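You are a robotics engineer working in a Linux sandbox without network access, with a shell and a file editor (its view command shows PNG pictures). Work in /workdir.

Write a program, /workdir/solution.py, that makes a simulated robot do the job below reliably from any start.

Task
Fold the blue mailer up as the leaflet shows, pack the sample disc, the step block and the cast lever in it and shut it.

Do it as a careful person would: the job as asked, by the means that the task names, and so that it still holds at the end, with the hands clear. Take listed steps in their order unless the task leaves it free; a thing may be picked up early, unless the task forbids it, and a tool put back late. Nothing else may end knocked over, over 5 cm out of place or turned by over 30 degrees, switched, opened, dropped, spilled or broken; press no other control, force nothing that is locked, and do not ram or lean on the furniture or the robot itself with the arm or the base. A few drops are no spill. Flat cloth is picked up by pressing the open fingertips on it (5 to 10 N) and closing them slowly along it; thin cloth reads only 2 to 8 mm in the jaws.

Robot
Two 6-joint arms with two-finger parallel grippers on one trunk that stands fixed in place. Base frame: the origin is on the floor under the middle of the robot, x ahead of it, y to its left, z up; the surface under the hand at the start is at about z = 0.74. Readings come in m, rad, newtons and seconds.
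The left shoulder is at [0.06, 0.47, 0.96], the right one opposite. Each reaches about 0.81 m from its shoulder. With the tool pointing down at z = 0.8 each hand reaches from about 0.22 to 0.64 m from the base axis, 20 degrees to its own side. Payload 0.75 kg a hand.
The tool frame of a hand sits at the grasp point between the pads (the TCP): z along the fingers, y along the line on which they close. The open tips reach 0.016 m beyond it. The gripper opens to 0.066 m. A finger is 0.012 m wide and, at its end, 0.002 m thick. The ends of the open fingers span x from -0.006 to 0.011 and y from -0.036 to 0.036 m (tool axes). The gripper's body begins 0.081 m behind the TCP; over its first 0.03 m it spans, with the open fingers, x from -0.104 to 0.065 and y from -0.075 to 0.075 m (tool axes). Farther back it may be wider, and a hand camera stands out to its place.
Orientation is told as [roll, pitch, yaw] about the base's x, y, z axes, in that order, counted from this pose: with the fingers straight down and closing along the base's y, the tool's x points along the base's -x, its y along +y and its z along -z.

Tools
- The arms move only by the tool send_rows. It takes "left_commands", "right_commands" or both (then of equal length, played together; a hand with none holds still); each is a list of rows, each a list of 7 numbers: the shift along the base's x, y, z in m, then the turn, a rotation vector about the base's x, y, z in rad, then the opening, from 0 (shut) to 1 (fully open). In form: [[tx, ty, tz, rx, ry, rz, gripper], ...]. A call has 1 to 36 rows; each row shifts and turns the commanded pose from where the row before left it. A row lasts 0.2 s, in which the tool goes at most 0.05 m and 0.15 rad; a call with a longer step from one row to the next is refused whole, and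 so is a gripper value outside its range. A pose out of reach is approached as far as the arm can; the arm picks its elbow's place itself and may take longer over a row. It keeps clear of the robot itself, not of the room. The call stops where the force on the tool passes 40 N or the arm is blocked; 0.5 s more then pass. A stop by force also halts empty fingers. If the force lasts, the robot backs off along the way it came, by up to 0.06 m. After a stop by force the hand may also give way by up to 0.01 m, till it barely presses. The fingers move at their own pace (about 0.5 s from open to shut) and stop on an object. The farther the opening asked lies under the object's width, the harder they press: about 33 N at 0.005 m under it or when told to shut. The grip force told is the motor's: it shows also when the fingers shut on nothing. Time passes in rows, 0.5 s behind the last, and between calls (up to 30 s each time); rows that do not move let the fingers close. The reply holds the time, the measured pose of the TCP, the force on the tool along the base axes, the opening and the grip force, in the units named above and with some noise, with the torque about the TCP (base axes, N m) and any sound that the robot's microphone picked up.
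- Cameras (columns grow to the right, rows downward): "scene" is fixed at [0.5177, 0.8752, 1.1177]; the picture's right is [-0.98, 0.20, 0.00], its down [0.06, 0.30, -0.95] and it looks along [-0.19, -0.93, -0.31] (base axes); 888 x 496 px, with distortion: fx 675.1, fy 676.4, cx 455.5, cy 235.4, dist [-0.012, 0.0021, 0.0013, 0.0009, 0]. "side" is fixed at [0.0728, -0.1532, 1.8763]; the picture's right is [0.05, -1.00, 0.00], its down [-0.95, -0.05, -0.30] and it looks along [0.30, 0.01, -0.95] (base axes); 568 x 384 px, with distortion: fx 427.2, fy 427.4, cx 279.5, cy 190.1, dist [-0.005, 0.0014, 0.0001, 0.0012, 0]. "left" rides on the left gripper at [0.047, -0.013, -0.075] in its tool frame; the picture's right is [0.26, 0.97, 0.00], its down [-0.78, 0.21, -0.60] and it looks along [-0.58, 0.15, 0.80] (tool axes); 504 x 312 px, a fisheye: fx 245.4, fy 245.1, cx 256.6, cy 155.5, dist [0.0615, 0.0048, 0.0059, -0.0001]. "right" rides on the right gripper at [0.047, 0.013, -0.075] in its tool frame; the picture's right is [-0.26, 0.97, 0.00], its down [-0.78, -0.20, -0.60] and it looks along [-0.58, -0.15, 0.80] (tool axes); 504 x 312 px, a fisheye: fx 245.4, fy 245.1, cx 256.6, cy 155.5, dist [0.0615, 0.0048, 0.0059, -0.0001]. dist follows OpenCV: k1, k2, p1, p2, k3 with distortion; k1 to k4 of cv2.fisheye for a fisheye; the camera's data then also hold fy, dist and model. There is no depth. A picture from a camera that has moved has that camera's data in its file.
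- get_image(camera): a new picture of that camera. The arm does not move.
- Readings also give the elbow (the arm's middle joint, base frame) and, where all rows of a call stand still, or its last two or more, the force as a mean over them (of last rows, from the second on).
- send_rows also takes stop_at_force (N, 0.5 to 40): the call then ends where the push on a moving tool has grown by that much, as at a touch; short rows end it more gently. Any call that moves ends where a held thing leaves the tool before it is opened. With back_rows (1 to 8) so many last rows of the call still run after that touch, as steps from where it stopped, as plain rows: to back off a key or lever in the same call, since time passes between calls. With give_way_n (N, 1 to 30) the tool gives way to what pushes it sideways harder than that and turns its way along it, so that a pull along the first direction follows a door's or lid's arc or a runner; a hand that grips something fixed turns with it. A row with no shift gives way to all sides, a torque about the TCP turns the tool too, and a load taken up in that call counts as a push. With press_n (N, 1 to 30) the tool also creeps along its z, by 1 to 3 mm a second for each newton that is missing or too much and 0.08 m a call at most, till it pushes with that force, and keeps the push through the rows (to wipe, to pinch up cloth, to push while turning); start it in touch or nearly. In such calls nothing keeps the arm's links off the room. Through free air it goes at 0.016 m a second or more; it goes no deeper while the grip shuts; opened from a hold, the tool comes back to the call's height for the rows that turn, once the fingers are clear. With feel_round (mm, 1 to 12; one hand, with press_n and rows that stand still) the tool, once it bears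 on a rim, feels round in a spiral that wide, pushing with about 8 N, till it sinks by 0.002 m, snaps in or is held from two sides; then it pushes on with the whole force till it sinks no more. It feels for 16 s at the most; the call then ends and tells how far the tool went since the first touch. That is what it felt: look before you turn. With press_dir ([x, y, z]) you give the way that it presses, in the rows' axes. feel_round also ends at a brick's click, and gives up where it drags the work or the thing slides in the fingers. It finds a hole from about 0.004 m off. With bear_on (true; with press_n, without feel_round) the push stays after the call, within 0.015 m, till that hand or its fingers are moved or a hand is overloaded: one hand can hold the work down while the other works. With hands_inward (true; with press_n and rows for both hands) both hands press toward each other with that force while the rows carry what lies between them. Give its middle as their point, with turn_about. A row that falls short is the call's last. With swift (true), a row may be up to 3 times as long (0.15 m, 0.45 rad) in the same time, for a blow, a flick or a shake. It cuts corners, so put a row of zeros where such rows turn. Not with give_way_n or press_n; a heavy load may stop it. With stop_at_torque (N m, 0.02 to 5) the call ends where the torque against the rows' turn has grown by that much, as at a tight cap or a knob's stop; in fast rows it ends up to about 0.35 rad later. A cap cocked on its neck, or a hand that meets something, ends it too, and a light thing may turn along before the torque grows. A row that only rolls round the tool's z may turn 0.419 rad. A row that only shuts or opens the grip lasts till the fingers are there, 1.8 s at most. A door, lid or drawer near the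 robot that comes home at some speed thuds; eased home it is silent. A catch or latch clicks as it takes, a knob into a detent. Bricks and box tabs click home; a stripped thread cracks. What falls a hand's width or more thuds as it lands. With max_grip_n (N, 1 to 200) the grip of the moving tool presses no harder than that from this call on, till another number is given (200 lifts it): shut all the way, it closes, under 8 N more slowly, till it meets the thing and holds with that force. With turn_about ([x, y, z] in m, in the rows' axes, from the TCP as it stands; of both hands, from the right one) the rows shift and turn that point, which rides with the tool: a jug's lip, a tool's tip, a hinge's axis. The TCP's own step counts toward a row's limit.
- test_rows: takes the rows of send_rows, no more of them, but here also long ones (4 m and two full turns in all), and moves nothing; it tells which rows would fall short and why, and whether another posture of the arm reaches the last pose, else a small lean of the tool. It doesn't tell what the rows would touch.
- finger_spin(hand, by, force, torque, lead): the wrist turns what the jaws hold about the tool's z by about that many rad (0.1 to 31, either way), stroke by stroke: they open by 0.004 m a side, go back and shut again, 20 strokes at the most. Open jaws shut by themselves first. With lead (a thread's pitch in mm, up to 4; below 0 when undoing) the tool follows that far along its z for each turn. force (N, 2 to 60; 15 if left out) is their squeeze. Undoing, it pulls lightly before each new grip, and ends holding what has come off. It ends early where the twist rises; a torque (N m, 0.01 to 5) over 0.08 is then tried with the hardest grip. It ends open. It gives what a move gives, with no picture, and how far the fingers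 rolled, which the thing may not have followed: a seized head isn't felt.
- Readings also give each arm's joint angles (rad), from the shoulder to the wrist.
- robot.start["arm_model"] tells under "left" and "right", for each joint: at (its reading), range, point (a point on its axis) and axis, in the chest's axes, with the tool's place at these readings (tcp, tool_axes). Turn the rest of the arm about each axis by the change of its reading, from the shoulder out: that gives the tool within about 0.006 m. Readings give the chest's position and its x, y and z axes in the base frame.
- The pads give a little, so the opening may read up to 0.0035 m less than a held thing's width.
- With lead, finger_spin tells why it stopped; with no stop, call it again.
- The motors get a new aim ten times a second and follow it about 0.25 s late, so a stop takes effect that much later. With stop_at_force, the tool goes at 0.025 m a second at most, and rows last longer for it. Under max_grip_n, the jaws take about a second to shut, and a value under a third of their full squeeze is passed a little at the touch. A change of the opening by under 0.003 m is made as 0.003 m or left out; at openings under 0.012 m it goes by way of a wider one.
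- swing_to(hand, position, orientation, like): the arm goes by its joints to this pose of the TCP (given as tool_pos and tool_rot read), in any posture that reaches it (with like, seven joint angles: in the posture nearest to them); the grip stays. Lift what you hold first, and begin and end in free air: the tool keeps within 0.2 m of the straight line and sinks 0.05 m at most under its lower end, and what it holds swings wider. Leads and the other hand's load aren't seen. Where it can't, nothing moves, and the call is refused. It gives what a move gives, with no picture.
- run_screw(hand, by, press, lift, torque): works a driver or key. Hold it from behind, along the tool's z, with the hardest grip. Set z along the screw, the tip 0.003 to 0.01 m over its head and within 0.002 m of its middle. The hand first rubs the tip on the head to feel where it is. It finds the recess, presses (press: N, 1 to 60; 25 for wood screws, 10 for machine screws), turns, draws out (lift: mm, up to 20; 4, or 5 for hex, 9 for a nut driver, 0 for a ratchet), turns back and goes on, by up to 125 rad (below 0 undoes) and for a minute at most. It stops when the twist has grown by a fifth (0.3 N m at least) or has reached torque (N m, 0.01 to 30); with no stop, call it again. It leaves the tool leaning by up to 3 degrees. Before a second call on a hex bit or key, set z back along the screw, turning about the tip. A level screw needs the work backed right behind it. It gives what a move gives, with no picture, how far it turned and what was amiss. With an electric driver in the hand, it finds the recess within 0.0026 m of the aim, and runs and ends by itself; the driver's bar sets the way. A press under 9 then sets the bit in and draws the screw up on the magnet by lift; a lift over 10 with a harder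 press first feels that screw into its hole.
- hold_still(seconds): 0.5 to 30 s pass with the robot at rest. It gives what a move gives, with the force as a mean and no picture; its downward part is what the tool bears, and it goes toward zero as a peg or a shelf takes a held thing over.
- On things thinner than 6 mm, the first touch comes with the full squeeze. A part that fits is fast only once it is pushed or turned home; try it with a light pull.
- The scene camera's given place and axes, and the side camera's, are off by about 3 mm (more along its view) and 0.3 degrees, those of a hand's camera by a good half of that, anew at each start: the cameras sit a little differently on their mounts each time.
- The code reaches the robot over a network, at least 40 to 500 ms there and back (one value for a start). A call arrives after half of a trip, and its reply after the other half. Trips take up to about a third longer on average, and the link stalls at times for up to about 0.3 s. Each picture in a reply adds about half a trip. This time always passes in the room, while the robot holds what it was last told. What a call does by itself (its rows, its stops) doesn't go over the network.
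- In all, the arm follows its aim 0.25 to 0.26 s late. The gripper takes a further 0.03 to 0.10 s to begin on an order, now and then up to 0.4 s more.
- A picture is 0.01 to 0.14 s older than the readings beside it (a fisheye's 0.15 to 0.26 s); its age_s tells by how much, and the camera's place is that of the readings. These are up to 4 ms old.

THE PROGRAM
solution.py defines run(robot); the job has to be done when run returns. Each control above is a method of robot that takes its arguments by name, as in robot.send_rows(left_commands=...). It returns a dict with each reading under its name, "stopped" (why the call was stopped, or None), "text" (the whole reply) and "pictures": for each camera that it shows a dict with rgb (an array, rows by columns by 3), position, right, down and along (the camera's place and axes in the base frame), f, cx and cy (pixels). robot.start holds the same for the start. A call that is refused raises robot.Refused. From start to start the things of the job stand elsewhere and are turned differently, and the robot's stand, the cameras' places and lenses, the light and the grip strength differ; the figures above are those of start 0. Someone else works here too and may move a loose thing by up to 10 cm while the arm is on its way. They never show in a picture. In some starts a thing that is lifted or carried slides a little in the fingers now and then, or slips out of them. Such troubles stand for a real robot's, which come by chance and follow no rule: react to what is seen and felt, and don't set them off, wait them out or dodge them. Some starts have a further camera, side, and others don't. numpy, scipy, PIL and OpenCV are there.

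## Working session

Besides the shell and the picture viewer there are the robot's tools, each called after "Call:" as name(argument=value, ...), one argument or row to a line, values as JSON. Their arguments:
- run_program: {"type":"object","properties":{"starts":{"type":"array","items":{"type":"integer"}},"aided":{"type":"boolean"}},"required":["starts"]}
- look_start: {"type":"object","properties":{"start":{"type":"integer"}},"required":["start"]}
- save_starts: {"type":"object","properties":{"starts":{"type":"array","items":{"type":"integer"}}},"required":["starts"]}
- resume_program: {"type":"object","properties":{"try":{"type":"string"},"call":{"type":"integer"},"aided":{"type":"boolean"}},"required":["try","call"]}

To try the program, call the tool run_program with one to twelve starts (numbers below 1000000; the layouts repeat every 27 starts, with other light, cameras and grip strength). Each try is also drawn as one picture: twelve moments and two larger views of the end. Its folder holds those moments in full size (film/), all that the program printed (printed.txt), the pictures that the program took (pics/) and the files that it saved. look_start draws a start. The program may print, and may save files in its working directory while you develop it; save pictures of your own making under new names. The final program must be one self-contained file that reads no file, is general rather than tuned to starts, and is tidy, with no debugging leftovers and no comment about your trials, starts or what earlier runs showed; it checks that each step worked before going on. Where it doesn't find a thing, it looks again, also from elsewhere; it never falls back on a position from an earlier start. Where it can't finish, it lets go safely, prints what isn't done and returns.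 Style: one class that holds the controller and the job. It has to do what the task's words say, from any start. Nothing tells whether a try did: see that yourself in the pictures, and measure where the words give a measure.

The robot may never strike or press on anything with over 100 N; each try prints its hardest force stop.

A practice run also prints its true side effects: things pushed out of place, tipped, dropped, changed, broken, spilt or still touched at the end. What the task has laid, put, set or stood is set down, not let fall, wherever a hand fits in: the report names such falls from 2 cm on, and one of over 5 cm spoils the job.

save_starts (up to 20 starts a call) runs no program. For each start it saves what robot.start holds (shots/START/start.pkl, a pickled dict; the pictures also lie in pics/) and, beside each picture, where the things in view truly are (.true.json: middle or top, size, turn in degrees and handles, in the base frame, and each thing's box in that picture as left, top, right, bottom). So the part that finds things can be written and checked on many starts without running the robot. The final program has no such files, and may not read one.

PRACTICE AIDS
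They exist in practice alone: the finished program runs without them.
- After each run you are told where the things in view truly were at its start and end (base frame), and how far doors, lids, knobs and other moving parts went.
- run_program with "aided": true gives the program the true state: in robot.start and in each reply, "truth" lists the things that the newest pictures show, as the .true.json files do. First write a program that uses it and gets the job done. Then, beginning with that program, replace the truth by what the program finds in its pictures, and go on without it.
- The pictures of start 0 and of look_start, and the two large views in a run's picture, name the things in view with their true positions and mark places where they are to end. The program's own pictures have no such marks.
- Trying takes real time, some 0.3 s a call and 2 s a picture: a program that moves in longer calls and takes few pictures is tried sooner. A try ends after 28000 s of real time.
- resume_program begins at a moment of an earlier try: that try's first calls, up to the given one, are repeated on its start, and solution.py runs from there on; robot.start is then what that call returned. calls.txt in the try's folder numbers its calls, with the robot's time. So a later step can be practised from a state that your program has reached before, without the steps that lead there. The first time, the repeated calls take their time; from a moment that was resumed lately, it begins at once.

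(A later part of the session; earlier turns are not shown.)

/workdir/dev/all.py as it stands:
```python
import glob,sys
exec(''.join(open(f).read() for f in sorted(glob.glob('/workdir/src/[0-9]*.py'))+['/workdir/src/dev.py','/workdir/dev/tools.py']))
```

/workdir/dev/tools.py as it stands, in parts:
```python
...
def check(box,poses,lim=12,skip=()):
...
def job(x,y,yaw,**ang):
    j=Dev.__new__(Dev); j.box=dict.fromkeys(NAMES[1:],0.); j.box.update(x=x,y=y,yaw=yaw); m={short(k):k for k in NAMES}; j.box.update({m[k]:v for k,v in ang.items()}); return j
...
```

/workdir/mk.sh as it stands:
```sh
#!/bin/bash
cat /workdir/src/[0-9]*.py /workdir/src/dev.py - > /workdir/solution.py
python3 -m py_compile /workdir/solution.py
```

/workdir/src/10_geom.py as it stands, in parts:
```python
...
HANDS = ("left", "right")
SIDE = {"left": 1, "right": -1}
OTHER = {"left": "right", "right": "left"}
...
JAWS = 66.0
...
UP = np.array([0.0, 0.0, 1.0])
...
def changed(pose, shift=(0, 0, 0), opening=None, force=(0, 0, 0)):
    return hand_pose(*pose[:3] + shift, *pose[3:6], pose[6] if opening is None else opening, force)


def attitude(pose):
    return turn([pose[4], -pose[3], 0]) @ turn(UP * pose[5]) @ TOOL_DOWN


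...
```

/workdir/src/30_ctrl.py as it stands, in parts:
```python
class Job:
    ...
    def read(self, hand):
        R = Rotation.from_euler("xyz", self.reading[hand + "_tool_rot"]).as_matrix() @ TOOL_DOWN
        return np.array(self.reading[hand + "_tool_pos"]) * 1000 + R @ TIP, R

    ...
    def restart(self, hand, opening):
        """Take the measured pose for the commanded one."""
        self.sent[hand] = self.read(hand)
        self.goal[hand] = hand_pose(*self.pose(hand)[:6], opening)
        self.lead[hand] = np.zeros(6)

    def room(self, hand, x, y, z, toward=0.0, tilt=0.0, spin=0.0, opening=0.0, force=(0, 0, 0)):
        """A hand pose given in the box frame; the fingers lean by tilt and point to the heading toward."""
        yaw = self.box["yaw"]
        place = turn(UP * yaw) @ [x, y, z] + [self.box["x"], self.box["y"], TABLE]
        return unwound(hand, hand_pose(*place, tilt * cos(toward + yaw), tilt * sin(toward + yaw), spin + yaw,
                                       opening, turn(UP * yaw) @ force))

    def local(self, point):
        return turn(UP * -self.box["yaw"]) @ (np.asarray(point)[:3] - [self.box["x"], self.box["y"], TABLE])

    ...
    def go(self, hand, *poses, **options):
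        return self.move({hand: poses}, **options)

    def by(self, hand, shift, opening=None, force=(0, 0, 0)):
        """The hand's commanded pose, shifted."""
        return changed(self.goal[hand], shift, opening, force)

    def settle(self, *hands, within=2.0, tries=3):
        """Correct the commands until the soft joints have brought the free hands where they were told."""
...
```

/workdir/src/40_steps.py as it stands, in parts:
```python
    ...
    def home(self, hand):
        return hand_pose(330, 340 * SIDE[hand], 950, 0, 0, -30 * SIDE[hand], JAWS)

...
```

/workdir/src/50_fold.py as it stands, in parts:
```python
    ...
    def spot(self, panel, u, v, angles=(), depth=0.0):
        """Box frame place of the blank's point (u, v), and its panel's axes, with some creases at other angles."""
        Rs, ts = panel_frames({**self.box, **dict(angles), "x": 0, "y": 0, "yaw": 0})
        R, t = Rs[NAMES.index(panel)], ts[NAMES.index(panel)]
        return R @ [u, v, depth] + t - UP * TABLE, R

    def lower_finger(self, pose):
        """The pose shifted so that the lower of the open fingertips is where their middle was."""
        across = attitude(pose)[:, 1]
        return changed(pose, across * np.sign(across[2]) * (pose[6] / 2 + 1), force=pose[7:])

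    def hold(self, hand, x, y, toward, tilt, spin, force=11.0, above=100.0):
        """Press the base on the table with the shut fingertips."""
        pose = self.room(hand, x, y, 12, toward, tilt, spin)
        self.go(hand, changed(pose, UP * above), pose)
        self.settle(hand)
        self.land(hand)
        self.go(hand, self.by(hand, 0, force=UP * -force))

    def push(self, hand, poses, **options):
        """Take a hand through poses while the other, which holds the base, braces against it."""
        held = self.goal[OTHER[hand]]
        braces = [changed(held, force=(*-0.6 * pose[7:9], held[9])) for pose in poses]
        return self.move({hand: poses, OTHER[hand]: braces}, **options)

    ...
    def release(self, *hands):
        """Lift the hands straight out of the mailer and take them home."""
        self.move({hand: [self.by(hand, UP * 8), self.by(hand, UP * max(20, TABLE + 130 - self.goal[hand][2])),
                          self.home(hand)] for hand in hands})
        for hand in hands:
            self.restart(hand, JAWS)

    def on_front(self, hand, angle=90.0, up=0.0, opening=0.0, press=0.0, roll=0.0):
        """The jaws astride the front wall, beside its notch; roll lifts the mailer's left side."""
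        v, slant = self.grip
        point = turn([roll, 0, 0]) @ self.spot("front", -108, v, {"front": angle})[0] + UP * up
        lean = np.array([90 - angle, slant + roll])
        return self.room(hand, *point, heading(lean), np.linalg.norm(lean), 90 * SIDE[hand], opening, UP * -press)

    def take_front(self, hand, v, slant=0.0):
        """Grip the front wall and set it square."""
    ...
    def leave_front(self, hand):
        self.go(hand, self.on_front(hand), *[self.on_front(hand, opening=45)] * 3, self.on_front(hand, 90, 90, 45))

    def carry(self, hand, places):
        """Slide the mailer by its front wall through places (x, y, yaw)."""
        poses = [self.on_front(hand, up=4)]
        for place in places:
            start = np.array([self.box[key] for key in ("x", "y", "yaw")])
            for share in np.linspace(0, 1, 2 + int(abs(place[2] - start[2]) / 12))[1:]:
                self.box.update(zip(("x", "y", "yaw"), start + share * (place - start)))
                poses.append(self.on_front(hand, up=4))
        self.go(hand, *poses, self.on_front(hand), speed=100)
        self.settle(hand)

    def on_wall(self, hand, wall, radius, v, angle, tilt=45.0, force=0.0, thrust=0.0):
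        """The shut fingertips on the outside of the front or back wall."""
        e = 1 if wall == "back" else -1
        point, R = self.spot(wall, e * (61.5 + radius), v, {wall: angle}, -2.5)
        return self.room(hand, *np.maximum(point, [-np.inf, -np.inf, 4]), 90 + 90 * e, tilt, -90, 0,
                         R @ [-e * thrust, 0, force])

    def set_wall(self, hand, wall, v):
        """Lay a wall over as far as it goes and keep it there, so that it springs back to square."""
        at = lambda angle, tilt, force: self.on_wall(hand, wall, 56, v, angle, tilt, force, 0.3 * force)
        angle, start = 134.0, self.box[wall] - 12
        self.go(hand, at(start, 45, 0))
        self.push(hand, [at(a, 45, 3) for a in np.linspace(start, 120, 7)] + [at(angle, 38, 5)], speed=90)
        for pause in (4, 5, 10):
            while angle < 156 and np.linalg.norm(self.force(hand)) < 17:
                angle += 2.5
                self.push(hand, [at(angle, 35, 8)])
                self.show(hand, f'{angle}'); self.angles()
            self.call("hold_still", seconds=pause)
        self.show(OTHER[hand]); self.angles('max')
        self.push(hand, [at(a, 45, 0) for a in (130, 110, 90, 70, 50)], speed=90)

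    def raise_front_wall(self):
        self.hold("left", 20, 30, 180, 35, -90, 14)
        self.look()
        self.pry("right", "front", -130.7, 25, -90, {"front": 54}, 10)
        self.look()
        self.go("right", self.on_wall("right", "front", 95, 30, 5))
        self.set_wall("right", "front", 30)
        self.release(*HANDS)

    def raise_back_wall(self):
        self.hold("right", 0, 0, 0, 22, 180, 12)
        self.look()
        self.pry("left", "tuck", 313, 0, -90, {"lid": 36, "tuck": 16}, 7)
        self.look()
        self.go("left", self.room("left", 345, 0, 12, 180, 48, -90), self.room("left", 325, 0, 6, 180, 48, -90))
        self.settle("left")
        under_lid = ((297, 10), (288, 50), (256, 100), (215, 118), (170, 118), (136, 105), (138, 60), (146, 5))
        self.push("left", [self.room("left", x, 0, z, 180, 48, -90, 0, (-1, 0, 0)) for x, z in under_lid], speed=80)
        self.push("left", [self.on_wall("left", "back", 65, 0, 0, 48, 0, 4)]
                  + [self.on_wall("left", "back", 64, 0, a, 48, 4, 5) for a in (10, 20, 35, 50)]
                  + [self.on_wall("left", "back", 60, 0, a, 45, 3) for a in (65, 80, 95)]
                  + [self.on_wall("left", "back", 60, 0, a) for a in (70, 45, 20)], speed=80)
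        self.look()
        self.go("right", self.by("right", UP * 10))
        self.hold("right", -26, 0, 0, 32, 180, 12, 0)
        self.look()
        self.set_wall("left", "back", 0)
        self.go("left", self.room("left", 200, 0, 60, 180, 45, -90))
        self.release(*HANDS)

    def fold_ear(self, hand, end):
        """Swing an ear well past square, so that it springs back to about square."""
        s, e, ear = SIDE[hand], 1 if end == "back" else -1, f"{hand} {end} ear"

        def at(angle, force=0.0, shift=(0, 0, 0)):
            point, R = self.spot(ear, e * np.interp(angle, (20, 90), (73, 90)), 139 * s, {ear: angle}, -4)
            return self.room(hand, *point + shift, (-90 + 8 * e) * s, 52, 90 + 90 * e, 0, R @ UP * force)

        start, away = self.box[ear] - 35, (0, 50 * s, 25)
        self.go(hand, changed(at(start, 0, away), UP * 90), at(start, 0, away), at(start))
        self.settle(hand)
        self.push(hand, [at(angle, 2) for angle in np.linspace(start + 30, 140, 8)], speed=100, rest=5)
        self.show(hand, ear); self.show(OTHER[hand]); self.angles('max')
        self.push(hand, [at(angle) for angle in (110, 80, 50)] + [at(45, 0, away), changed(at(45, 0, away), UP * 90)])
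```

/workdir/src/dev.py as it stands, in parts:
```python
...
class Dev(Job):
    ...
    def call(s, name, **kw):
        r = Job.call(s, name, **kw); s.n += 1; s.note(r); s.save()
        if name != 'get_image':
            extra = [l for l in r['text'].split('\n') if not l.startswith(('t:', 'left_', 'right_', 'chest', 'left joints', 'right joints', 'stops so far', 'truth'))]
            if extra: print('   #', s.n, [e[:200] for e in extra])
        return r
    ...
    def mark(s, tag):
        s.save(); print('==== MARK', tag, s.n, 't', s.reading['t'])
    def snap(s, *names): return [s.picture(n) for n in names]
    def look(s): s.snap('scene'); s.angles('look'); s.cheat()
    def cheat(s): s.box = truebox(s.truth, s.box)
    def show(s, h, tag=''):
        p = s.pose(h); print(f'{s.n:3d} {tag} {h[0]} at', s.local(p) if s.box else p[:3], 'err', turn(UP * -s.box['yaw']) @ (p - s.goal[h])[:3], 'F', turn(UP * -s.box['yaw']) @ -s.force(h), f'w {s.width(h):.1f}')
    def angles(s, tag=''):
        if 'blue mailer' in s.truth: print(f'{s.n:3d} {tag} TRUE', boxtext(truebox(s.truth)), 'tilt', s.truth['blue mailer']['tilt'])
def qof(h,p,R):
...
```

```bash
cd /workdir; python3 - <<'EOF'
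s=open('src/50_fold.py').read()
a=s.index('    def set_wall(self'); b=s.index('    def raise_front_wall(self')
s=s[:a]+'''    def set_wall(self, hand, wall, v, angle=155.0):
        """Lay a wall nearly flat on the base and keep it there, so that it springs back to square."""
        at = lambda angle, tilt, force: self.on_wall(hand, wall, 56, v, angle, tilt, force, 0.3 * force)
        self.push(hand, [at(a, 45, 3) for a in np.linspace(self.box[wall], 120, 5)]
                  + [at(135, 38, 5), at(angle - 8, 35, 7), at(angle, 35, 8)], speed=70)
        self.call("hold_still", seconds=18)
        self.show(hand); self.show(OTHER[hand]); self.snap('scene'); self.angles('max')
        self.push(hand, [at(a, 45, 0) for a in (130, 110, 90, 70, 50)], speed=90)

    def spatula(self, hand, point, toward, spin, force=(0, 0, 0)):
        """The open jaws leaning far over, with the lower fingertip at point."""
        return self.lower_finger(self.room(hand, *point[:2], max(point[2], 5), toward, 58, spin, JAWS, force))

'''+s[b:]
a=s.index('    def raise_back_wall(self'); b=s.index('    def fold_ear(self')
s=s[:a]+'''    def raise_back_wall(self):
        def under_wing(angle, out=0.0, force=0.0):
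            point, R = self.spot("right wing", 214 + 0.95 * out, -113 - 0.33 * out, {"back": angle, "lid": 0}, -3)
            return self.spatula("left", point, 161, -109, R @ UP * force)

        self.take_front("right", 40)
        self.go("left", changed(under_wing(0, 50), UP * 60), changed(under_wing(0, 45), UP * 6))
        self.settle("left")
        self.go("right", self.on_front("right", 88, 42, roll=-8), speed=80)
        self.settle("right")
        self.go("left", under_wing(0))
        self.settle("left")
        self.go("right", self.on_front("right", 90, 2), speed=60)
        self.settle("right")
        self.leave_front("right")
        self.hold("right", -15, 0, 0, 10, 180, 12, 60)
        self.look()
        self.push("left", [under_wing(a, 0, 1.5) for a in range(6, 97, 10)], speed=120)
        self.angles('pass 1')
        self.push("left", [under_wing(a) for a in (80, 60, 40, 20)] + [under_wing(10, 70)])
        self.look()
        start = self.box["back"] - 12
        at = lambda radius, angle, force=0.0: self.on_wall("left", "back", radius, 0, angle, 48, force)
        self.go("left", changed(under_wing(10, 140), 0, 0), at(300, start), at(236, start))
        self.push("left", [at(236, a, 0.5) for a in np.linspace(start, 90, 7)] + [at(140, 92), at(56, 92, 2)], speed=120)
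        self.look()
        self.go("right", self.room("right", *self.local(self.goal["right"]), 0, 28, 180, 0, UP * -12))
        self.set_wall("left", "back", 0)
        self.go("left", self.room("left", 200, 0, 60, 180, 45, -90))
        self.go("right", self.room("right", *self.local(self.goal["right"]), 0, 10, 180, 0, UP * -8))
        self.release(*HANDS)

'''+s[b:]
s=s.replace('''        self.go("right", self.on_wall("right", "front", 95, 30, 5))
''','''        self.go("right", self.on_wall("right", "front", 95, 30, 5), self.on_wall("right", "front", 56, 30, self.box["front"] - 12))
''')
open('src/50_fold.py','w').write(s)
s=open('src/dev.py').read()
s=s.replace("def angles(s, tag=''):","def angles(s, tag=''):\n        if s.reading.get('fresh') != s.n and False: pass")
EOF
./mk.sh <<'EOF'
def run(robot):
    j=Dev(robot,('042_start20',150)); j.cheat(); j.look()
    for h in HANDS: j.restart(h,JAWS)
    j.raise_back_wall(); j.look(); j.mark('back')
    j.take_front('right',-40); j.look()
    j.carry('right',[np.array(p,float) for p in [(370,100,j.box['yaw']),(370,100,20),(350,0,0)]])
    j.look(); j.mark('B')
EOF
```

```text
(no output)
```

Call:
resume_program(
  try="042_start20",
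  call=150,
  aided=true,
)

```text
start 20: the program ran to its end; ended at 333 s after 56 calls; force stops 0; side effects: labbox front is still touched; picture: runs/047_start20/film.png
truly, at the start (base frame, m): blue mailer middle [0.325, 0.051, 0.741], turned -93.0 degrees; sample disc middle [0.596, 0.25, 0.748], turned -76.0 degrees; blue mailer inside top [0.329, 0.051, 0.743], turned -93.0 degrees; step block middle [0.46, 0.274, 0.748], turned 102.0 degrees; cast lever middle [0.391, -0.224, 0.748], turned -147.0 degrees; blue mailer left inner wall middle [0.335, 0.259, 0.741], turned to 0.0 degrees (shut 90.0, open 0.0); blue mailer left wall top middle [0.333, 0.221, 0.741], turned to 0.0 degrees (shut 90.0, open 0.0); blue mailer left back ear middle [0.425, 0.168, 0.741], turned to 0.0 degrees (shut 90.0, open 0.0); blue mailer left outer wall middle [0.331, 0.184, 0.741], turned to 0.0 degrees (shut 90.0, open 0.0); blue mailer left lid wing middle [0.521, 0.154, 0.741], turned to 0.0 degrees (shut 90.0, open 0.0); blue mailer right outer wall middle [0.318, -0.082, 0.741], turned to 0.0 degrees (shut 90.0, open 0.0); blue mailer right front ear middle [0.224, -0.067, 0.741], turned to -0.0 degrees (shut 90.0, open 0.0); blue mailer right wall top middle [0.316, -0.12, 0.741], turned to 0.0 degrees (shut 90.0, open 0.0); blue mailer right inner wall middle [0.314, -0.157, 0.741], turned to 0.0 degrees (shut 90.0, open 0.0); blue mailer left front ear middle [0.236, 0.178, 0.741], turned to -0.0 degrees (shut 90.0, open 0.0); blue mailer right back ear middle [0.413, -0.076, 0.741], turned to 0.0 degrees (shut 90.0, open 0.0)
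truly, at the end (base frame, m): blue mailer middle [0.377, 0.083, 0.746], turned -4.0 degrees; sample disc middle [0.563, 0.426, 0.748], turned -76.0 degrees; blue mailer inside top [0.377, 0.087, 0.748], turned -4.0 degrees; step block middle [0.626, 0.34, 0.748], turned 100.0 degrees; cast lever middle [0.367, -0.402, 0.748], turned -148.0 degrees; blue mailer front wall middle [0.371, 0.021, 0.784], turned to 86.5 degrees (shut 90.0, open 0.0); blue mailer right front ear middle [0.49, 0.0, 0.784], turned to -26.9 degrees (shut 90.0, open 0.0); blue mailer tuck flap middle [0.389, 0.262, 0.923], turned to 0.2 degrees (shut 90.0, open 0.0); blue mailer right outer wall middle [0.509, 0.072, 0.748], turned to 0.1 degrees (shut 90.0, open 0.0); blue mailer back wall middle [0.382, 0.154, 0.776], turned to 76.5 degrees (shut 90.0, open 0.0); blue mailer right wall top middle [0.547, 0.069, 0.748], turned to -0.2 degrees (shut 90.0, open 0.0); blue mailer right back ear middle [0.504, 0.149, 0.774], turned to -10.9 degrees (shut 90.0, open 0.0); blue mailer left front ear middle [0.251, 0.018, 0.782], turned to -26.9 degrees (shut 90.0, open 0.0); blue mailer right inner wall middle [0.584, 0.066, 0.748], turned to 0.2 degrees (shut 90.0, open 0.0); blue mailer lid middle [0.385, 0.203, 0.854], turned to -24.0 degrees (shut 90.0, open 0.0); blue mailer left lid wing middle [0.272, 0.212, 0.853], turned to 0.8 degrees (shut 90.0, open 0.0)
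truly, parts that move: blue mailer left inner wall turns from 90 (shut) to 0 (open) degrees: 0 at the start, 0 to 0 on the way, -0 at the end; blue mailer left wall top turns from 90 (shut) to 0 (open) degrees: 0 at the start, 0 to 0.3 on the way, 0.3 at the end; blue mailer left back ear turns from 90 (shut) to 0 (open) degrees: 0 at the start, -24.6 to 0.9 on the way, -10.9 at the end; blue mailer left outer wall turns from 90 (shut) to 0 (open) degrees: 0 at the start, 0 to 1.3 on the way, 0.8 at the end; blue mailer left lid wing turns from 90 (shut) to 0 (open) degrees: 0 at the start, 0 to 0.8 on the way, 0.8 at the end; blue mailer right outer wall turns from 90 (shut) to 0 (open) degrees: 0 at the start, 0 to 0.1 on the way, 0.1 at the end; blue mailer right front ear turns from 90 (shut) to 0 (open) degrees: -0 at the start, -33.9 to -0 on the way, -26.9 at the end; blue mailer right wall top turns from 90 (shut) to 0 (open) degrees: 0 at the start, -0.3 to 0 on the way, -0.2 at the end
resumed; hands differ by [0.1 0.5 0.2] [ 0.2 -0.3  0.1]
151 look TRUE (385,51,87.0) front=93 LFE=-34 RFE=-34 tilt 0
179 look TRUE (387,50,86.0) front=92 back=5 lid=3 LFE=-34 RFE=-34 RW=2 tilt 0
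180 pass 1 TRUE (389,51,85.0) front=92 back=91 lid=8 LFE=-34 RFE=-34 RW=8 tilt 0
182 look TRUE (389,51,85.0) front=92 back=34 LFE=-34 RFE=-34 tilt 0
185 look TRUE (389,52,85.0) front=92 back=94 LFE=-34 RFE=-34 tilt 0
188  l at [14.9 -2.7 33.1] err [ 3.1 -2.7  5.8] F [ -4.1  -3.3 -15.5] w 0.0
188  r at [-13.4   1.3   7.5] err [ 1.3 -1.5  2. ] F [-1.3  1.5 -4.7] w 0.0
189 max TRUE (388,48,85.0) front=79 back=145 lid=-50 LBE=-25 LFE=-27 RBE=-25 RFE=-27 tilt 0
194 look TRUE (389,48,85.0) front=79 back=80 lid=-24 LBE=-11 LFE=-27 RBE=-11 RFE=-27 tilt 0
==== MARK back 194 t 319.1
204 look TRUE (390,48,85.0) front=88 back=77 lid=-24 LBE=-11 LFE=-27 RBE=-11 RFE=-27 tilt 2
   # 205 ['right hand out of reach, approached as far as the arm can: row 4 (row 4: joint 2 at its end (1 is at the shoulder); short by 0.019 m and 0.0 rad)']
206 look TRUE (377,83,86.0) front=86 back=76 lid=-24 LBE=-11 LFE=-27 RBE=-11 RFE=-27 tilt 4
==== MARK B 206 t 333.0
```

```bash
cd /workdir; python3 - <<'EOF'
s=open('src/50_fold.py').read()
a=s.index('    def set_wall(self'); b=s.index('    def spatula(self')
s=s[:a]+'''    def set_wall(self, hand, wall, v, angle=156.0):
        """Lay a wall nearly flat on the base and keep it there, so that it springs back to square."""
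        at = lambda angle, tilt, force: self.on_wall(hand, wall, 62 if wall == "back" else 57, v, angle, tilt, force, 0.35 * force)
        self.push(hand, [at(a, 45, 3) for a in np.linspace(self.box[wall], 120, 5)] + [at(135, 38, 4)], speed=70)
        self.snap('scene'); self.angles('135')
        if wall == "back":
            holder = OTHER[hand]
            back_out = -attitude(self.goal[holder])[:, 2]
            self.go(holder, self.by(holder, 10 * back_out), self.by(holder, 110 * back_out), self.home(holder))
            self.restart(holder, JAWS)
        self.snap('scene'); self.angles('135')
        self.go(hand, at(angle - 8, 35, 7), at(angle, 35, 9), speed=70)
        self.call("hold_still", seconds=18)
        self.show(hand); self.snap('scene'); self.angles('max')
        self.go(hand, *[at(a, 45, 0) for a in (130, 110, 90, 70, 50)], speed=90)

'''+s[b:]
s=s.replace('''        self.go("right", self.room("right", *self.local(self.goal["right"]), 0, 10, 180, 0, UP * -8))
        self.release(*HANDS)
''','''        self.release("left")
''')
s=s.replace("at(56, 92, 2)], speed=120)","at(62, 92, 2)], speed=120)")
s=s.replace("poses = [self.on_front(hand, up=4)]","poses = [self.on_front(hand, 76, 2)]").replace("poses.append(self.on_front(hand, up=4))","poses.append(self.on_front(hand, 76, 2))")
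open('src/50_fold.py','w').write(s)
EOF
./mk.sh <<'EOF'
def run(robot):
    j=Dev(robot,('047_start20',185)); j.cheat()
    j.go("right", j.room("right", *j.local(j.goal["right"]), 0, 28, 180, 0, UP * -12))
    j.set_wall("left", "back", 0)
    j.go("left", j.room("left", 200, 0, 60, 180, 45, -90))
    j.release('left'); j.look(); j.mark('back')
    j.take_front('right',-40); j.look()
    j.carry('right',[np.array(p,float) for p in [(370,100,j.box['yaw']),(370,100,20),(350,0,0)]])
    j.look(); j.mark('B')
EOF
```

```text
(no output)
```

Call:
resume_program(
  try="047_start20",
  call=185,
  aided=true,
)

```text
start 20: the program ran to its end; ended at 344 s after 25 calls; force stops 0; side effects: labbox front is still touched; picture: runs/048_start20/film.png
truly, at the start (base frame, m): blue mailer middle [0.325, 0.051, 0.741], turned -93.0 degrees; sample disc middle [0.596, 0.25, 0.748], turned -76.0 degrees; blue mailer inside top [0.329, 0.051, 0.743], turned -93.0 degrees; step block middle [0.46, 0.274, 0.748], turned 102.0 degrees; cast lever middle [0.391, -0.224, 0.748], turned -147.0 degrees; blue mailer left inner wall middle [0.335, 0.259, 0.741], turned to 0.0 degrees (shut 90.0, open 0.0); blue mailer left wall top middle [0.333, 0.221, 0.741], turned to 0.0 degrees (shut 90.0, open 0.0); blue mailer left back ear middle [0.425, 0.168, 0.741], turned to 0.0 degrees (shut 90.0, open 0.0); blue mailer left outer wall middle [0.331, 0.184, 0.741], turned to 0.0 degrees (shut 90.0, open 0.0); blue mailer left lid wing middle [0.521, 0.154, 0.741], turned to 0.0 degrees (shut 90.0, open 0.0); blue mailer right outer wall middle [0.318, -0.082, 0.741], turned to 0.0 degrees (shut 90.0, open 0.0); blue mailer right front ear middle [0.224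, -0.067, 0.741], turned to -0.0 degrees (shut 90.0, open 0.0); blue mailer right wall top middle [0.316, -0.12, 0.741], turned to 0.0 degrees (shut 90.0, open 0.0); blue mailer right inner wall middle [0.314, -0.157, 0.741], turned to 0.0 degrees (shut 90.0, open 0.0); blue mailer left front ear middle [0.236, 0.178, 0.741], turned to -0.0 degrees (shut 90.0, open 0.0); blue mailer right back ear middle [0.413, -0.076, 0.741], turned to 0.0 degrees (shut 90.0, open 0.0)
truly, at the end (base frame, m): blue mailer middle [0.353, 0.001, 0.742], turned -90.0 degrees; sample disc middle [0.563, 0.426, 0.748], turned -76.0 degrees; blue mailer inside top [0.357, 0.001, 0.744], turned -90.0 degrees; step block middle [0.626, 0.34, 0.748], turned 100.0 degrees; cast lever middle [0.367, -0.402, 0.748], turned -148.0 degrees; blue mailer front wall middle [0.291, 0.0, 0.777], turned to 89.1 degrees (shut 90.0, open 0.0); blue mailer right front ear middle [0.279, -0.12, 0.774], turned to -27.0 degrees (shut 90.0, open 0.0); blue mailer right outer wall middle [0.354, -0.132, 0.742], turned to 0.6 degrees (shut 90.0, open 0.0); blue mailer right wall top middle [0.354, -0.17, 0.742], turned to -0.2 degrees (shut 90.0, open 0.0); blue mailer back wall middle [0.434, 0.001, 0.771], turned to 54.9 degrees (shut 90.0, open 0.0); blue mailer right back ear middle [0.434, -0.121, 0.768], turned to 0.0 degrees (shut 90.0, open 0.0); blue mailer left front ear middle [0.277, 0.119, 0.776], turned to -27.0 degrees (shut 90.0, open 0.0); blue mailer right inner wall middle [0.355, -0.208, 0.742], turned to 0.1 degrees (shut 90.0, open 0.0); blue mailer left outer wall middle [0.352, 0.134, 0.743], turned to 0.1 degrees (shut 90.0, open 0.0); blue mailer lid middle [0.488, 0.001, 0.848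], turned to 0.5 degrees (shut 90.0, open 0.0); blue mailer right lid wing middle [0.489, -0.112, 0.848], turned to 0.7 degrees (shut 90.0, open 0.0)
truly, parts that move: blue mailer left inner wall turns from 90 (shut) to 0 (open) degrees: 0 at the start, 0 to 0 on the way, -0 at the end; blue mailer left wall top turns from 90 (shut) to 0 (open) degrees: 0 at the start, 0 to 0.3 on the way, 0.3 at the end; blue mailer left back ear turns from 90 (shut) to 0 (open) degrees: 0 at the start, 0 to 0.9 on the way, 0.8 at the end; blue mailer left outer wall turns from 90 (shut) to 0 (open) degrees: 0 at the start, 0 to 1.3 on the way, 0.1 at the end; blue mailer left lid wing turns from 90 (shut) to 0 (open) degrees: 0 at the start, 0 to 0.8 on the way, 0.8 at the end; blue mailer right outer wall turns from 90 (shut) to 0 (open) degrees: 0 at the start, 0 to 0.6 on the way, 0.6 at the end; blue mailer right front ear turns from 90 (shut) to 0 (open) degrees: -0 at the start, -33.9 to -0 on the way, -27 at the end; blue mailer right wall top turns from 90 (shut) to 0 (open) degrees: 0 at the start, -0.3 to 0 on the way, -0.2 at the end
resumed; hands differ by [ 0.4  0.9 -3.5] [0.  0.1 0. ]
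188 135 TRUE (388,48,85.0) front=79 back=125 lid=-14 LFE=-28 RFE=-28 tilt 0
190 135 TRUE (378,-20,85.0) front=79 back=82 LFE=-28 RFE=-28 tilt 0
192  l at [14.9  6.1 16.2] err [  9.    6.1 -12.7] F [-1.7 -2.  -1. ] w 0.0
193 max TRUE (376,-36,89.0) front=79 back=81 lid=2 LFE=-28 RFE=-28 tilt 0
197 look TRUE (375,-38,89.0) front=79 back=59 LFE=-27 RFE=-28 tilt 0
==== MARK back 197 t 323.5
204 look TRUE (375,-40,90.0) front=90 back=58 LFE=-27 RFE=-27 tilt 0
210 look TRUE (353,1,0.0) front=89 back=55 LFE=-27 RFE=-27 tilt 0
==== MARK B 210 t 344.0
```

```bash
cd /workdir; python3 - <<'EOF'
s=open('src/50_fold.py').read()
a=s.index('    def set_wall(self'); b=s.index('    def spatula(self')
s=s[:a]+'''    def set_wall(self, hand, wall, v, angle=156.0):
        """Lay a wall nearly flat on the base and keep it there, so that it springs back to square."""
        at = lambda angle, tilt, force: self.on_wall(hand, wall, 62 if wall == "back" else 57, v, angle, tilt, force, 0.35 * force)
        self.push(hand, [at(a, 45, 3) for a in np.linspace(self.box[wall], 120, 5)]
                  + [at(135, 38, 5), at(angle - 8, 35, 8), at(angle, 35, 11)], speed=70)
        self.call("hold_still", seconds=18)
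        self.show(hand); self.show(OTHER[hand]); self.snap('scene'); self.angles('max')
        self.push(hand, [at(a, 45, 0) for a in (130, 110, 90, 70, 50)], speed=90)

'''+s[b:]
a=s.index('        self.push("left", [under_wing(a) for a in (80'); b=s.index('    def fold_ear(self')
s=s[:a]+'''        self.push("left", [under_wing(a) for a in (80, 60, 40, 20)] + [under_wing(10, 70)])
        self.go("right", self.by("right", UP * 8))
        self.hold("right", -38, 0, 0, 4, 180, 12, 0)
        self.look()
        start = self.box["back"] - 12
        at = lambda radius, angle, force=0.0: self.on_wall("left", "back", radius, 0, angle, 48, force)
        self.go("left", changed(under_wing(10, 140), 0, 0), at(300, start), at(236, start))
        self.push("left", [at(236, a, 0.5) for a in np.linspace(start, 90, 7)] + [at(140, 92), at(62, 92, 2)], speed=120)
        self.look()
        self.lean("right", 0, 33, 180)
        self.set_wall("left", "back", 0)
        self.go("left", self.room("left", 200, 0, 60, 180, 45, -90))
        self.lean("right", 0, 4, 180)
        self.release(*HANDS)

'''+s[b:]
s=s.replace('''    def push(self, hand, poses''','''    def lean(self, hand, toward, tilt, spin):
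        """Lean the hand that holds the base about its fingertips."""
        self.go(hand, self.room(hand, *self.local(self.goal[hand]), toward, tilt, spin, 0, UP * self.goal[hand][9]))

    def push(self, hand, poses''')
open('src/50_fold.py','w').write(s)
EOF
./mk.sh <<'EOF'
def run(robot):
    j=Dev(robot,('047_start20',182)); j.cheat(); self=j
    self.go("right", self.by("right", UP * 8))
    self.hold("right", -38, 0, 0, 4, 180, 12, 0)
    self.look()
    start = self.box["back"] - 12
    at = lambda radius, angle, force=0.0: self.on_wall("left", "back", radius, 0, angle, 48, force)
    self.go("left", j.by('left',(0,70,0),0), at(300, start), at(236, start))
    self.push("left", [at(236, a, 0.5) for a in np.linspace(start, 90, 7)] + [at(140, 92), at(62, 92, 2)], speed=120)
    self.look()
    self.lean("right", 0, 33, 180); j.show('right'); j.look()
    self.set_wall("left", "back", 0)
    self.go("left", self.room("left", 200, 0, 60, 180, 45, -90))
    self.lean("right", 0, 4, 180)
    self.release(*HANDS); j.look(); j.mark('back')
    j.take_front('right',-40); j.look()
    j.carry('right',[np.array(p,float) for p in [(370,100,j.box['yaw']),(370,100,20),(350,0,0)]])
    j.look(); j.mark('B')
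EOF
```

```text
(no output)
```

Call:
resume_program(
  try="047_start20",
  call=182,
  aided=true,
)

```text
start 20: the program ran to its end; ended at 350 s after 36 calls; force stops 0; side effects: labbox front is still touched; picture: runs/049_start20/film.png
truly, at the start (base frame, m): blue mailer middle [0.325, 0.051, 0.741], turned -93.0 degrees; sample disc middle [0.596, 0.25, 0.748], turned -76.0 degrees; blue mailer inside top [0.329, 0.051, 0.743], turned -93.0 degrees; step block middle [0.46, 0.274, 0.748], turned 102.0 degrees; cast lever middle [0.391, -0.224, 0.748], turned -147.0 degrees; blue mailer left inner wall middle [0.335, 0.259, 0.741], turned to 0.0 degrees (shut 90.0, open 0.0); blue mailer left wall top middle [0.333, 0.221, 0.741], turned to 0.0 degrees (shut 90.0, open 0.0); blue mailer left back ear middle [0.425, 0.168, 0.741], turned to 0.0 degrees (shut 90.0, open 0.0); blue mailer left outer wall middle [0.331, 0.184, 0.741], turned to 0.0 degrees (shut 90.0, open 0.0); blue mailer left lid wing middle [0.521, 0.154, 0.741], turned to 0.0 degrees (shut 90.0, open 0.0); blue mailer right outer wall middle [0.318, -0.082, 0.741], turned to 0.0 degrees (shut 90.0, open 0.0); blue mailer right front ear middle [0.224, -0.067, 0.741], turned to -0.0 degrees (shut 90.0, open 0.0); blue mailer right wall top middle [0.316, -0.12, 0.741], turned to 0.0 degrees (shut 90.0, open 0.0); blue mailer right inner wall middle [0.314, -0.157, 0.741], turned to 0.0 degrees (shut 90.0, open 0.0); blue mailer left front ear middle [0.236, 0.178, 0.741], turned to -0.0 degrees (shut 90.0, open 0.0); blue mailer right back ear middle [0.413, -0.076, 0.741], turned to 0.0 degrees (shut 90.0, open 0.0)
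truly, at the end (base frame, m): blue mailer middle [0.352, -0.002, 0.742], turned -90.0 degrees; sample disc middle [0.563, 0.426, 0.748], turned -76.0 degrees; blue mailer inside top [0.356, -0.002, 0.744], turned -90.0 degrees; step block middle [0.626, 0.34, 0.748], turned 100.0 degrees; cast lever middle [0.367, -0.402, 0.748], turned -148.0 degrees; blue mailer front wall middle [0.29, -0.002, 0.777], turned to 89.7 degrees (shut 90.0, open 0.0); blue mailer right front ear middle [0.282, -0.123, 0.774], turned to -16.9 degrees (shut 90.0, open 0.0); blue mailer right outer wall middle [0.352, -0.135, 0.742], turned to 0.6 degrees (shut 90.0, open 0.0); blue mailer back wall middle [0.419, -0.002, 0.777], turned to 80.9 degrees (shut 90.0, open 0.0); blue mailer right wall top middle [0.352, -0.172, 0.742], turned to -0.2 degrees (shut 90.0, open 0.0); blue mailer right back ear middle [0.43, -0.122, 0.772], turned to -25.0 degrees (shut 90.0, open 0.0); blue mailer left front ear middle [0.282, 0.12, 0.777], turned to -16.9 degrees (shut 90.0, open 0.0); blue mailer lid middle [0.454, -0.003, 0.862], turned to -20.9 degrees (shut 90.0, open 0.0); blue mailer right inner wall middle [0.352, -0.21, 0.742], turned to 0.2 degrees (shut 90.0, open 0.0); blue mailer right lid wing middle [0.454, -0.116, 0.862], turned to 0.8 degrees (shut 90.0, open 0.0); blue mailer left outer wall middle [0.352, 0.131, 0.744], turned to 0.5 degrees (shut 90.0, open 0.0)
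truly, parts that move: blue mailer left inner wall turns from 90 (shut) to 0 (open) degrees: 0 at the start, 0 to 0 on the way, -0 at the end; blue mailer left wall top turns from 90 (shut) to 0 (open) degrees: 0 at the start, 0 to 0.3 on the way, 0.3 at the end; blue mailer left back ear turns from 90 (shut) to 0 (open) degrees: 0 at the start, -47.8 to 0.9 on the way, -25 at the end; blue mailer left outer wall turns from 90 (shut) to 0 (open) degrees: 0 at the start, 0 to 1.3 on the way, 0.5 at the end; blue mailer left lid wing turns from 90 (shut) to 0 (open) degrees: 0 at the start, 0 to 1.2 on the way, 0.8 at the end; blue mailer right outer wall turns from 90 (shut) to 0 (open) degrees: 0 at the start, 0 to 0.6 on the way, 0.6 at the end; blue mailer right front ear turns from 90 (shut) to 0 (open) degrees: -0 at the start, -33.9 to -0 on the way, -16.9 at the end; blue mailer right wall top turns from 90 (shut) to 0 (open) degrees: 0 at the start, -0.3 to 0 on the way, -0.2 at the end
resumed; hands differ by [-0.5 -1.4  0.2] [0.  0.1 0. ]
195 look TRUE (389,49,85.0) front=80 back=34 LFE=-32 RFE=-33 tilt 0
198 look TRUE (389,50,85.0) front=80 back=93 LFE=-32 RFE=-34 tilt 0
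199  r at [-35.7  -2.7   7.7] err [-0.9 -1.8  2.9] F [  3.1  -0.  -12.3] w 0.0
200 look TRUE (389,40,85.0) front=56 back=84 LFE=-7 RFE=-7 tilt 0
202  l at [ 9.6 -1.8 31.1] err [ 3.7 -1.8  2.2] F [ -0.8   1.2 -15.1] w 0.0
202  r at [-25.6  -2.1   7.7] err [-0.7 -2.1  2.9] F [ 0.8 -0.6 -4.9] w 0.0
203 max TRUE (389,40,85.0) front=56 back=152 lid=-43 LBE=-48 LFE=-7 RBE=-48 RFE=-7 tilt 0
208 look TRUE (390,40,85.0) front=75 back=86 lid=-21 LBE=-25 LFE=-17 RBE=-25 RFE=-17 tilt 0
==== MARK back 208 t 331.6
215 look TRUE (390,39,86.0) front=90 back=83 lid=-21 LBE=-25 LFE=-17 RBE=-25 RFE=-17 tilt 0
218 look TRUE (352,-2,0.0) front=90 back=81 lid=-21 LBE=-25 LFE=-17 RBE=-25 RFE=-17 tilt 0
==== MARK B 218 t 349.6
```

```bash
cd /workdir; python3 - <<'EOF'
exec(open('/workdir/dev/all.py').read())
j=job(350,0,0); j.box.update({'front':90,'back':82,'lid':-20,'left back ear':-25,'left front ear':-17,'right back ear':-25,'right front ear':-17})
j.grip=(-40,15); A=j.on_front('right')
print(check(j.box,dict(right=A),lim=14))
hand='left'; s=1
for end,e in (('back',1),('front',-1)):
    ear=f'{hand} {end} ear'
    for a in (-50,-20,10,40,70,100,130,150):
        j.box[ear]=max(a,-25)
        point,R=j.spot(ear,e*np.interp(a,(0,90),(84,92)),136*s,{ear:a},-4)
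        P=j.room(hand,*point,(-90+8*e)*s,48,90+90*e,0)
        print(end,a,point,check(j.box,dict(left=P,right=A),lim=12).split('[r')[0])
    j.box[ear]=90
EOF
```

```text
[r R437 u42 r13 p38 r139] f+1/front:-1 f-1/front:-1
back -50 [ 98.3 118.3  19. ] [l R414 u52 r-88 p37 r-132] f+1/LBE:-20 f-1/LBE:-15 rail/LW:-2 
back -20 [ 82.2 132.2  21.2] [l R393 u49 r-91 p37 r-127] f+1/LBE:-11 f-1/LBE:-11 
back 10 [ 61.6 136.1  25. ] [l R373 u47 r-95 p37 r-123] f+1/LBE:-14 f-1/LBE:-9 
back 40 [ 42.1 129.   30.4] [l R359 u44 r-99 p36 r-121] f+1/LBE:-6 f-1/LBE:-1 
back 70 [ 28.7 112.8  35. ] [l R356 u43 r-102 p34 r-121] f+1/LBE:-0 f-1/LBE:1 
back 100 [25.1 91.8 37.3] [l R365 u44 r-103 p32 r-123] f+1/LBE:1 f-1/LBE:2 
back 130 [32.1 71.7 36.3] [l R383 u46 r-101 p31 r-127] f+1/LBE:-2 f-1/LBE:-1 fish/LW:11 
back 150 [42.  61.5 34.9] [l R397 u47 r-98 p31 r-131] f+1/LBE:-3 f-1/LBE:-2 fish/LW:-0 
front -50 [-95.5 118.3  23.9] [l R298 u40 r-106 p40 r58] f+1/LFE:-13 f-1/LFE:-15 
front -20 [-79.3 132.2  23.9] [l R302 u41 r-101 p41 r57] f+1/LFE:-11 f-1/LFE:-11 
front 10 [-58.3 136.1  24.8] [l R316 u42 r-95 p42 r53] f+1/LFE:-9 f-1/LFE:-13 
front 40 [-38.2 129.   27.5] [l R336 u43 r-91 p42 r48] f+1/LFE:-1 f-1/LFE:-5 
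front 70 [-24.3 112.8  30.1] [l R356 u44 r-88 p42 r43] f+1/LFE:1 f-1/LFE:-0 
front 100 [-20.4  91.8  31.9] [l R371 u45 r-87 p41 r39] f+1/LFE:2 f-1/LFE:1 d405/LW:6 
front 130 [-27.5  71.7  31.9] [l R378 u46 r-89 p39 r38] f+1/LFE:-1 f-1/LFE:-2 d405/LW:-6 
front 150 [-37.5  61.5  31.9] [l R377 u46 r-91 p38 r38] f+1/front:10 f+1/LFE:-2 f-1/front:9 f-1/LFE:-3 d405/LW:1 
```

```bash
cd /workdir; python3 - <<'EOF'
s=open('src/50_fold.py').read()
a=s.index('    def fold_ear(self')
s=s[:a]+'''    def fold_ear(self, hand, end, most=152.0):
        """Swing an ear well past square, so that it springs back to about square."""
        s, e, ear = SIDE[hand], 1 if end == "back" else -1, f"{hand} {end} ear"

        def at(angle, force=0.0, shift=(0, 0, 0)):
            point, R = self.spot(ear, e * 87, 136 * s, {ear: angle}, np.interp(angle, (0, 70), (-13, -4)))
            toward = -90 + e * np.interp(angle, (40, 150), (0, 24))
            return self.room(hand, *point + shift, toward * s, 46, 180, 0, R @ UP * force)

        start, away = self.box[ear] - 22, np.array([0, 55 * s, 20])
        self.go(hand, changed(at(start, 0, away * 1.6), UP * 90), at(start, 0, away), at(start))
        self.settle(hand)
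        self.show(hand, ear)
        self.go(hand, *[at(angle, 2) for angle in np.linspace(start + 25, most, 8)], speed=100)
        self.call("hold_still", seconds=8)
        self.show(hand, ear); self.show(OTHER[hand]); self.snap('scene'); self.angles('max')
        self.go(hand, *[at(angle) for angle in (120, 90, 60)], at(55, 0, away), changed(at(55, 0, away * 1.6), UP * 60))
'''
open('src/50_fold.py','w').write(s)
EOF
./mk.sh <<'EOF'
def run(robot):
    j=Dev(robot,('049_start20',218)); j.cheat()
    j.grip=(-40,14); j.go('right',j.on_front('right',press=6)); j.look()
    j.fold_ear('left','back'); j.look()
    j.fold_ear('left','front'); j.look(); j.mark('ears')
EOF
```

```text
(no output)
```

Call:
resume_program(
  try="049_start20",
  call=218,
  aided=true,
)

```text
start 20: the program ran to its end; ended at 396 s after 19 calls; force stops 0; side effects: labbox front is still touched; picture: runs/050_start20/film.png
truly, at the start (base frame, m): blue mailer middle [0.325, 0.051, 0.741], turned -93.0 degrees; sample disc middle [0.596, 0.25, 0.748], turned -76.0 degrees; blue mailer inside top [0.329, 0.051, 0.743], turned -93.0 degrees; step block middle [0.46, 0.274, 0.748], turned 102.0 degrees; cast lever middle [0.391, -0.224, 0.748], turned -147.0 degrees; blue mailer left inner wall middle [0.335, 0.259, 0.741], turned to 0.0 degrees (shut 90.0, open 0.0); blue mailer left wall top middle [0.333, 0.221, 0.741], turned to 0.0 degrees (shut 90.0, open 0.0); blue mailer left back ear middle [0.425, 0.168, 0.741], turned to 0.0 degrees (shut 90.0, open 0.0); blue mailer left outer wall middle [0.331, 0.184, 0.741], turned to 0.0 degrees (shut 90.0, open 0.0); blue mailer left lid wing middle [0.521, 0.154, 0.741], turned to 0.0 degrees (shut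 90.0, open 0.0); blue mailer right outer wall middle [0.318, -0.082, 0.741], turned to 0.0 degrees (shut 90.0, open 0.0); blue mailer right front ear middle [0.224, -0.067, 0.741], turned to -0.0 degrees (shut 90.0, open 0.0); blue mailer right wall top middle [0.316, -0.12, 0.741], turned to 0.0 degrees (shut 90.0, open 0.0); blue mailer right inner wall middle [0.314, -0.157, 0.741], turned to 0.0 degrees (shut 90.0, open 0.0); blue mailer left front ear middle [0.236, 0.178, 0.741], turned to -0.0 degrees (shut 90.0, open 0.0); blue mailer right back ear middle [0.413, -0.076, 0.741], turned to 0.0 degrees (shut 90.0, open 0.0)
truly, at the end (base frame, m): blue mailer middle [0.354, -0.012, 0.742], turned -91.0 degrees; sample disc middle [0.563, 0.426, 0.748], turned -76.0 degrees; blue mailer inside top [0.358, -0.012, 0.743], turned -91.0 degrees; step block middle [0.626, 0.34, 0.748], turned 100.0 degrees; cast lever middle [0.367, -0.402, 0.748], turned -148.0 degrees; blue mailer front wall middle [0.293, -0.011, 0.776], turned to 89.6 degrees (shut 90.0, open 0.0); blue mailer right front ear middle [0.282, -0.132, 0.775], turned to -17.0 degrees (shut 90.0, open 0.0); blue mailer right outer wall middle [0.351, -0.145, 0.742], turned to 0.4 degrees (shut 90.0, open 0.0); blue mailer left inner wall middle [0.358, 0.196, 0.744], turned to 1.1 degrees (shut 90.0, open 0.0); blue mailer left front ear middle [0.299, 0.111, 0.775], turned to 7.3 degrees (shut 90.0, open 0.0); blue mailer back wall middle [0.42, -0.013, 0.776], turned to 83.0 degrees (shut 90.0, open 0.0); blue mailer left wall top middle [0.357, 0.159, 0.742], turned to 1.0 degrees (shut 90.0, open 0.0); blue mailer right wall top middle [0.351, -0.183, 0.742], turned to -0.1 degrees (shut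 90.0, open 0.0); blue mailer right back ear middle [0.429, -0.134, 0.773], turned to -24.9 degrees (shut 90.0, open 0.0); blue mailer left outer wall middle [0.357, 0.121, 0.742], turned to 0.4 degrees (shut 90.0, open 0.0); blue mailer left back ear middle [0.417, 0.109, 0.775], turned to 12.0 degrees (shut 90.0, open 0.0)
truly, parts that move: blue mailer left inner wall turns from 90 (shut) to 0 (open) degrees: 0 at the start, 0 to 1.4 on the way, 1.1 at the end; blue mailer left wall top turns from 90 (shut) to 0 (open) degrees: 0 at the start, 0 to 5 on the way, 1 at the end; blue mailer left back ear turns from 90 (shut) to 0 (open) degrees: 0 at the start, -47.8 to 35 on the way, 12 at the end; blue mailer left outer wall turns from 90 (shut) to 0 (open) degrees: 0 at the start, -6.9 to 0.5 on the way, 0.4 at the end; blue mailer left lid wing turns from 90 (shut) to 0 (open) degrees: 0 at the start, -3.9 to 48.3 on the way, 25.9 at the end; blue mailer right outer wall turns from 90 (shut) to 0 (open) degrees: 0 at the start, 0 to 2.2 on the way, 0.4 at the end; blue mailer right front ear turns from 90 (shut) to 0 (open) degrees: -0 at the start, -33.9 to -0 on the way, -17 at the end; blue mailer right wall top turns from 90 (shut) to 0 (open) degrees: 0 at the start, -0.2 to 0 on the way, -0.1 at the end
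resumed; hands differ by [0.3 0.1 0.1] [ 0.3  0.2 -0.1]
220 look TRUE (350,-3,1.0) front=90 back=81 lid=-21 LBE=-25 LFE=-17 RBE=-25 RFE=-17 tilt 0
225 left back ear l at [103.2 114.9  20.2] err [-0.7  1.4 -0.1] F [-1.3 -3.6 -0.7] w 0.0
227 left back ear l at [89.4 93.4 37.1] err [46.4 32.7  6.9] F [ -6.7 -17.2  -8.9] w 0.0
227  r at [-55.5 -51.   48. ] err [  4.7 -13.    0.1] F [  4.   11.5 -11.3] w 3.4
228 max TRUE (362,-27,-11.0) front=93 back=102 lid=-19 LO=-7 LT=5 LBE=35 LFE=-17 LW=48 RO=2 RBE=-25 RFE=-17 tilt 2
230 look TRUE (349,-8,0.0) front=90 back=86 lid=-19 LO=-2 LBE=12 LFE=-17 LW=26 RO=2 RBE=-25 RFE=-17 tilt 2
   # 232 ["left hand out of reach, approached as far as the arm can: row 1 (row 1: the arm would meet the robot's body; short by 0.007 m and 0.017 rad)"]
232 left front ear l at [-104.7  111.    30.7] err [0. 0. 0.] F [ 0.4 -0.4 -0.8] w 0.0
   # 233 ["left hand out of reach, approached as far as the arm can: row 1 (row 1: the arm would meet the robot's body; short by 0.018 m and 0.017 rad)"]
234 left front ear l at [-104.7  111.    30.3] err [-0.  -0.  -0.3] F [ 0.3 -0.3  0.2] w 0.0
234  r at [-61.3 -39.1  47.7] err [-2.8 -5.1 -0.2] F [ 0.6  1.3 -1.8] w 1.8
235 max TRUE (350,-8,0.0) front=90 back=86 lid=-19 LO=-2 LBE=12 LFE=-17 LW=26 RBE=-25 RFE=-17 tilt 1
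237 look TRUE (354,-12,-1.0) front=90 back=83 lid=-19 LBE=12 LFE=7 LW=26 RBE=-25 RFE=-17 tilt 0
==== MARK ears 237 t 395.7
```

```bash
cd /workdir; python3 - <<'EOF'
import cv2,numpy as np
a=[cv2.imread(f'runs/050_start20/p{n}_scene.png')[0:420,200:720] for n in (220,228)]
cv2.imwrite('v/a.png',cv2.resize(np.hstack(a),None,fx=1.4,fy=1.4))
EOF
```

```text
(no output)
```

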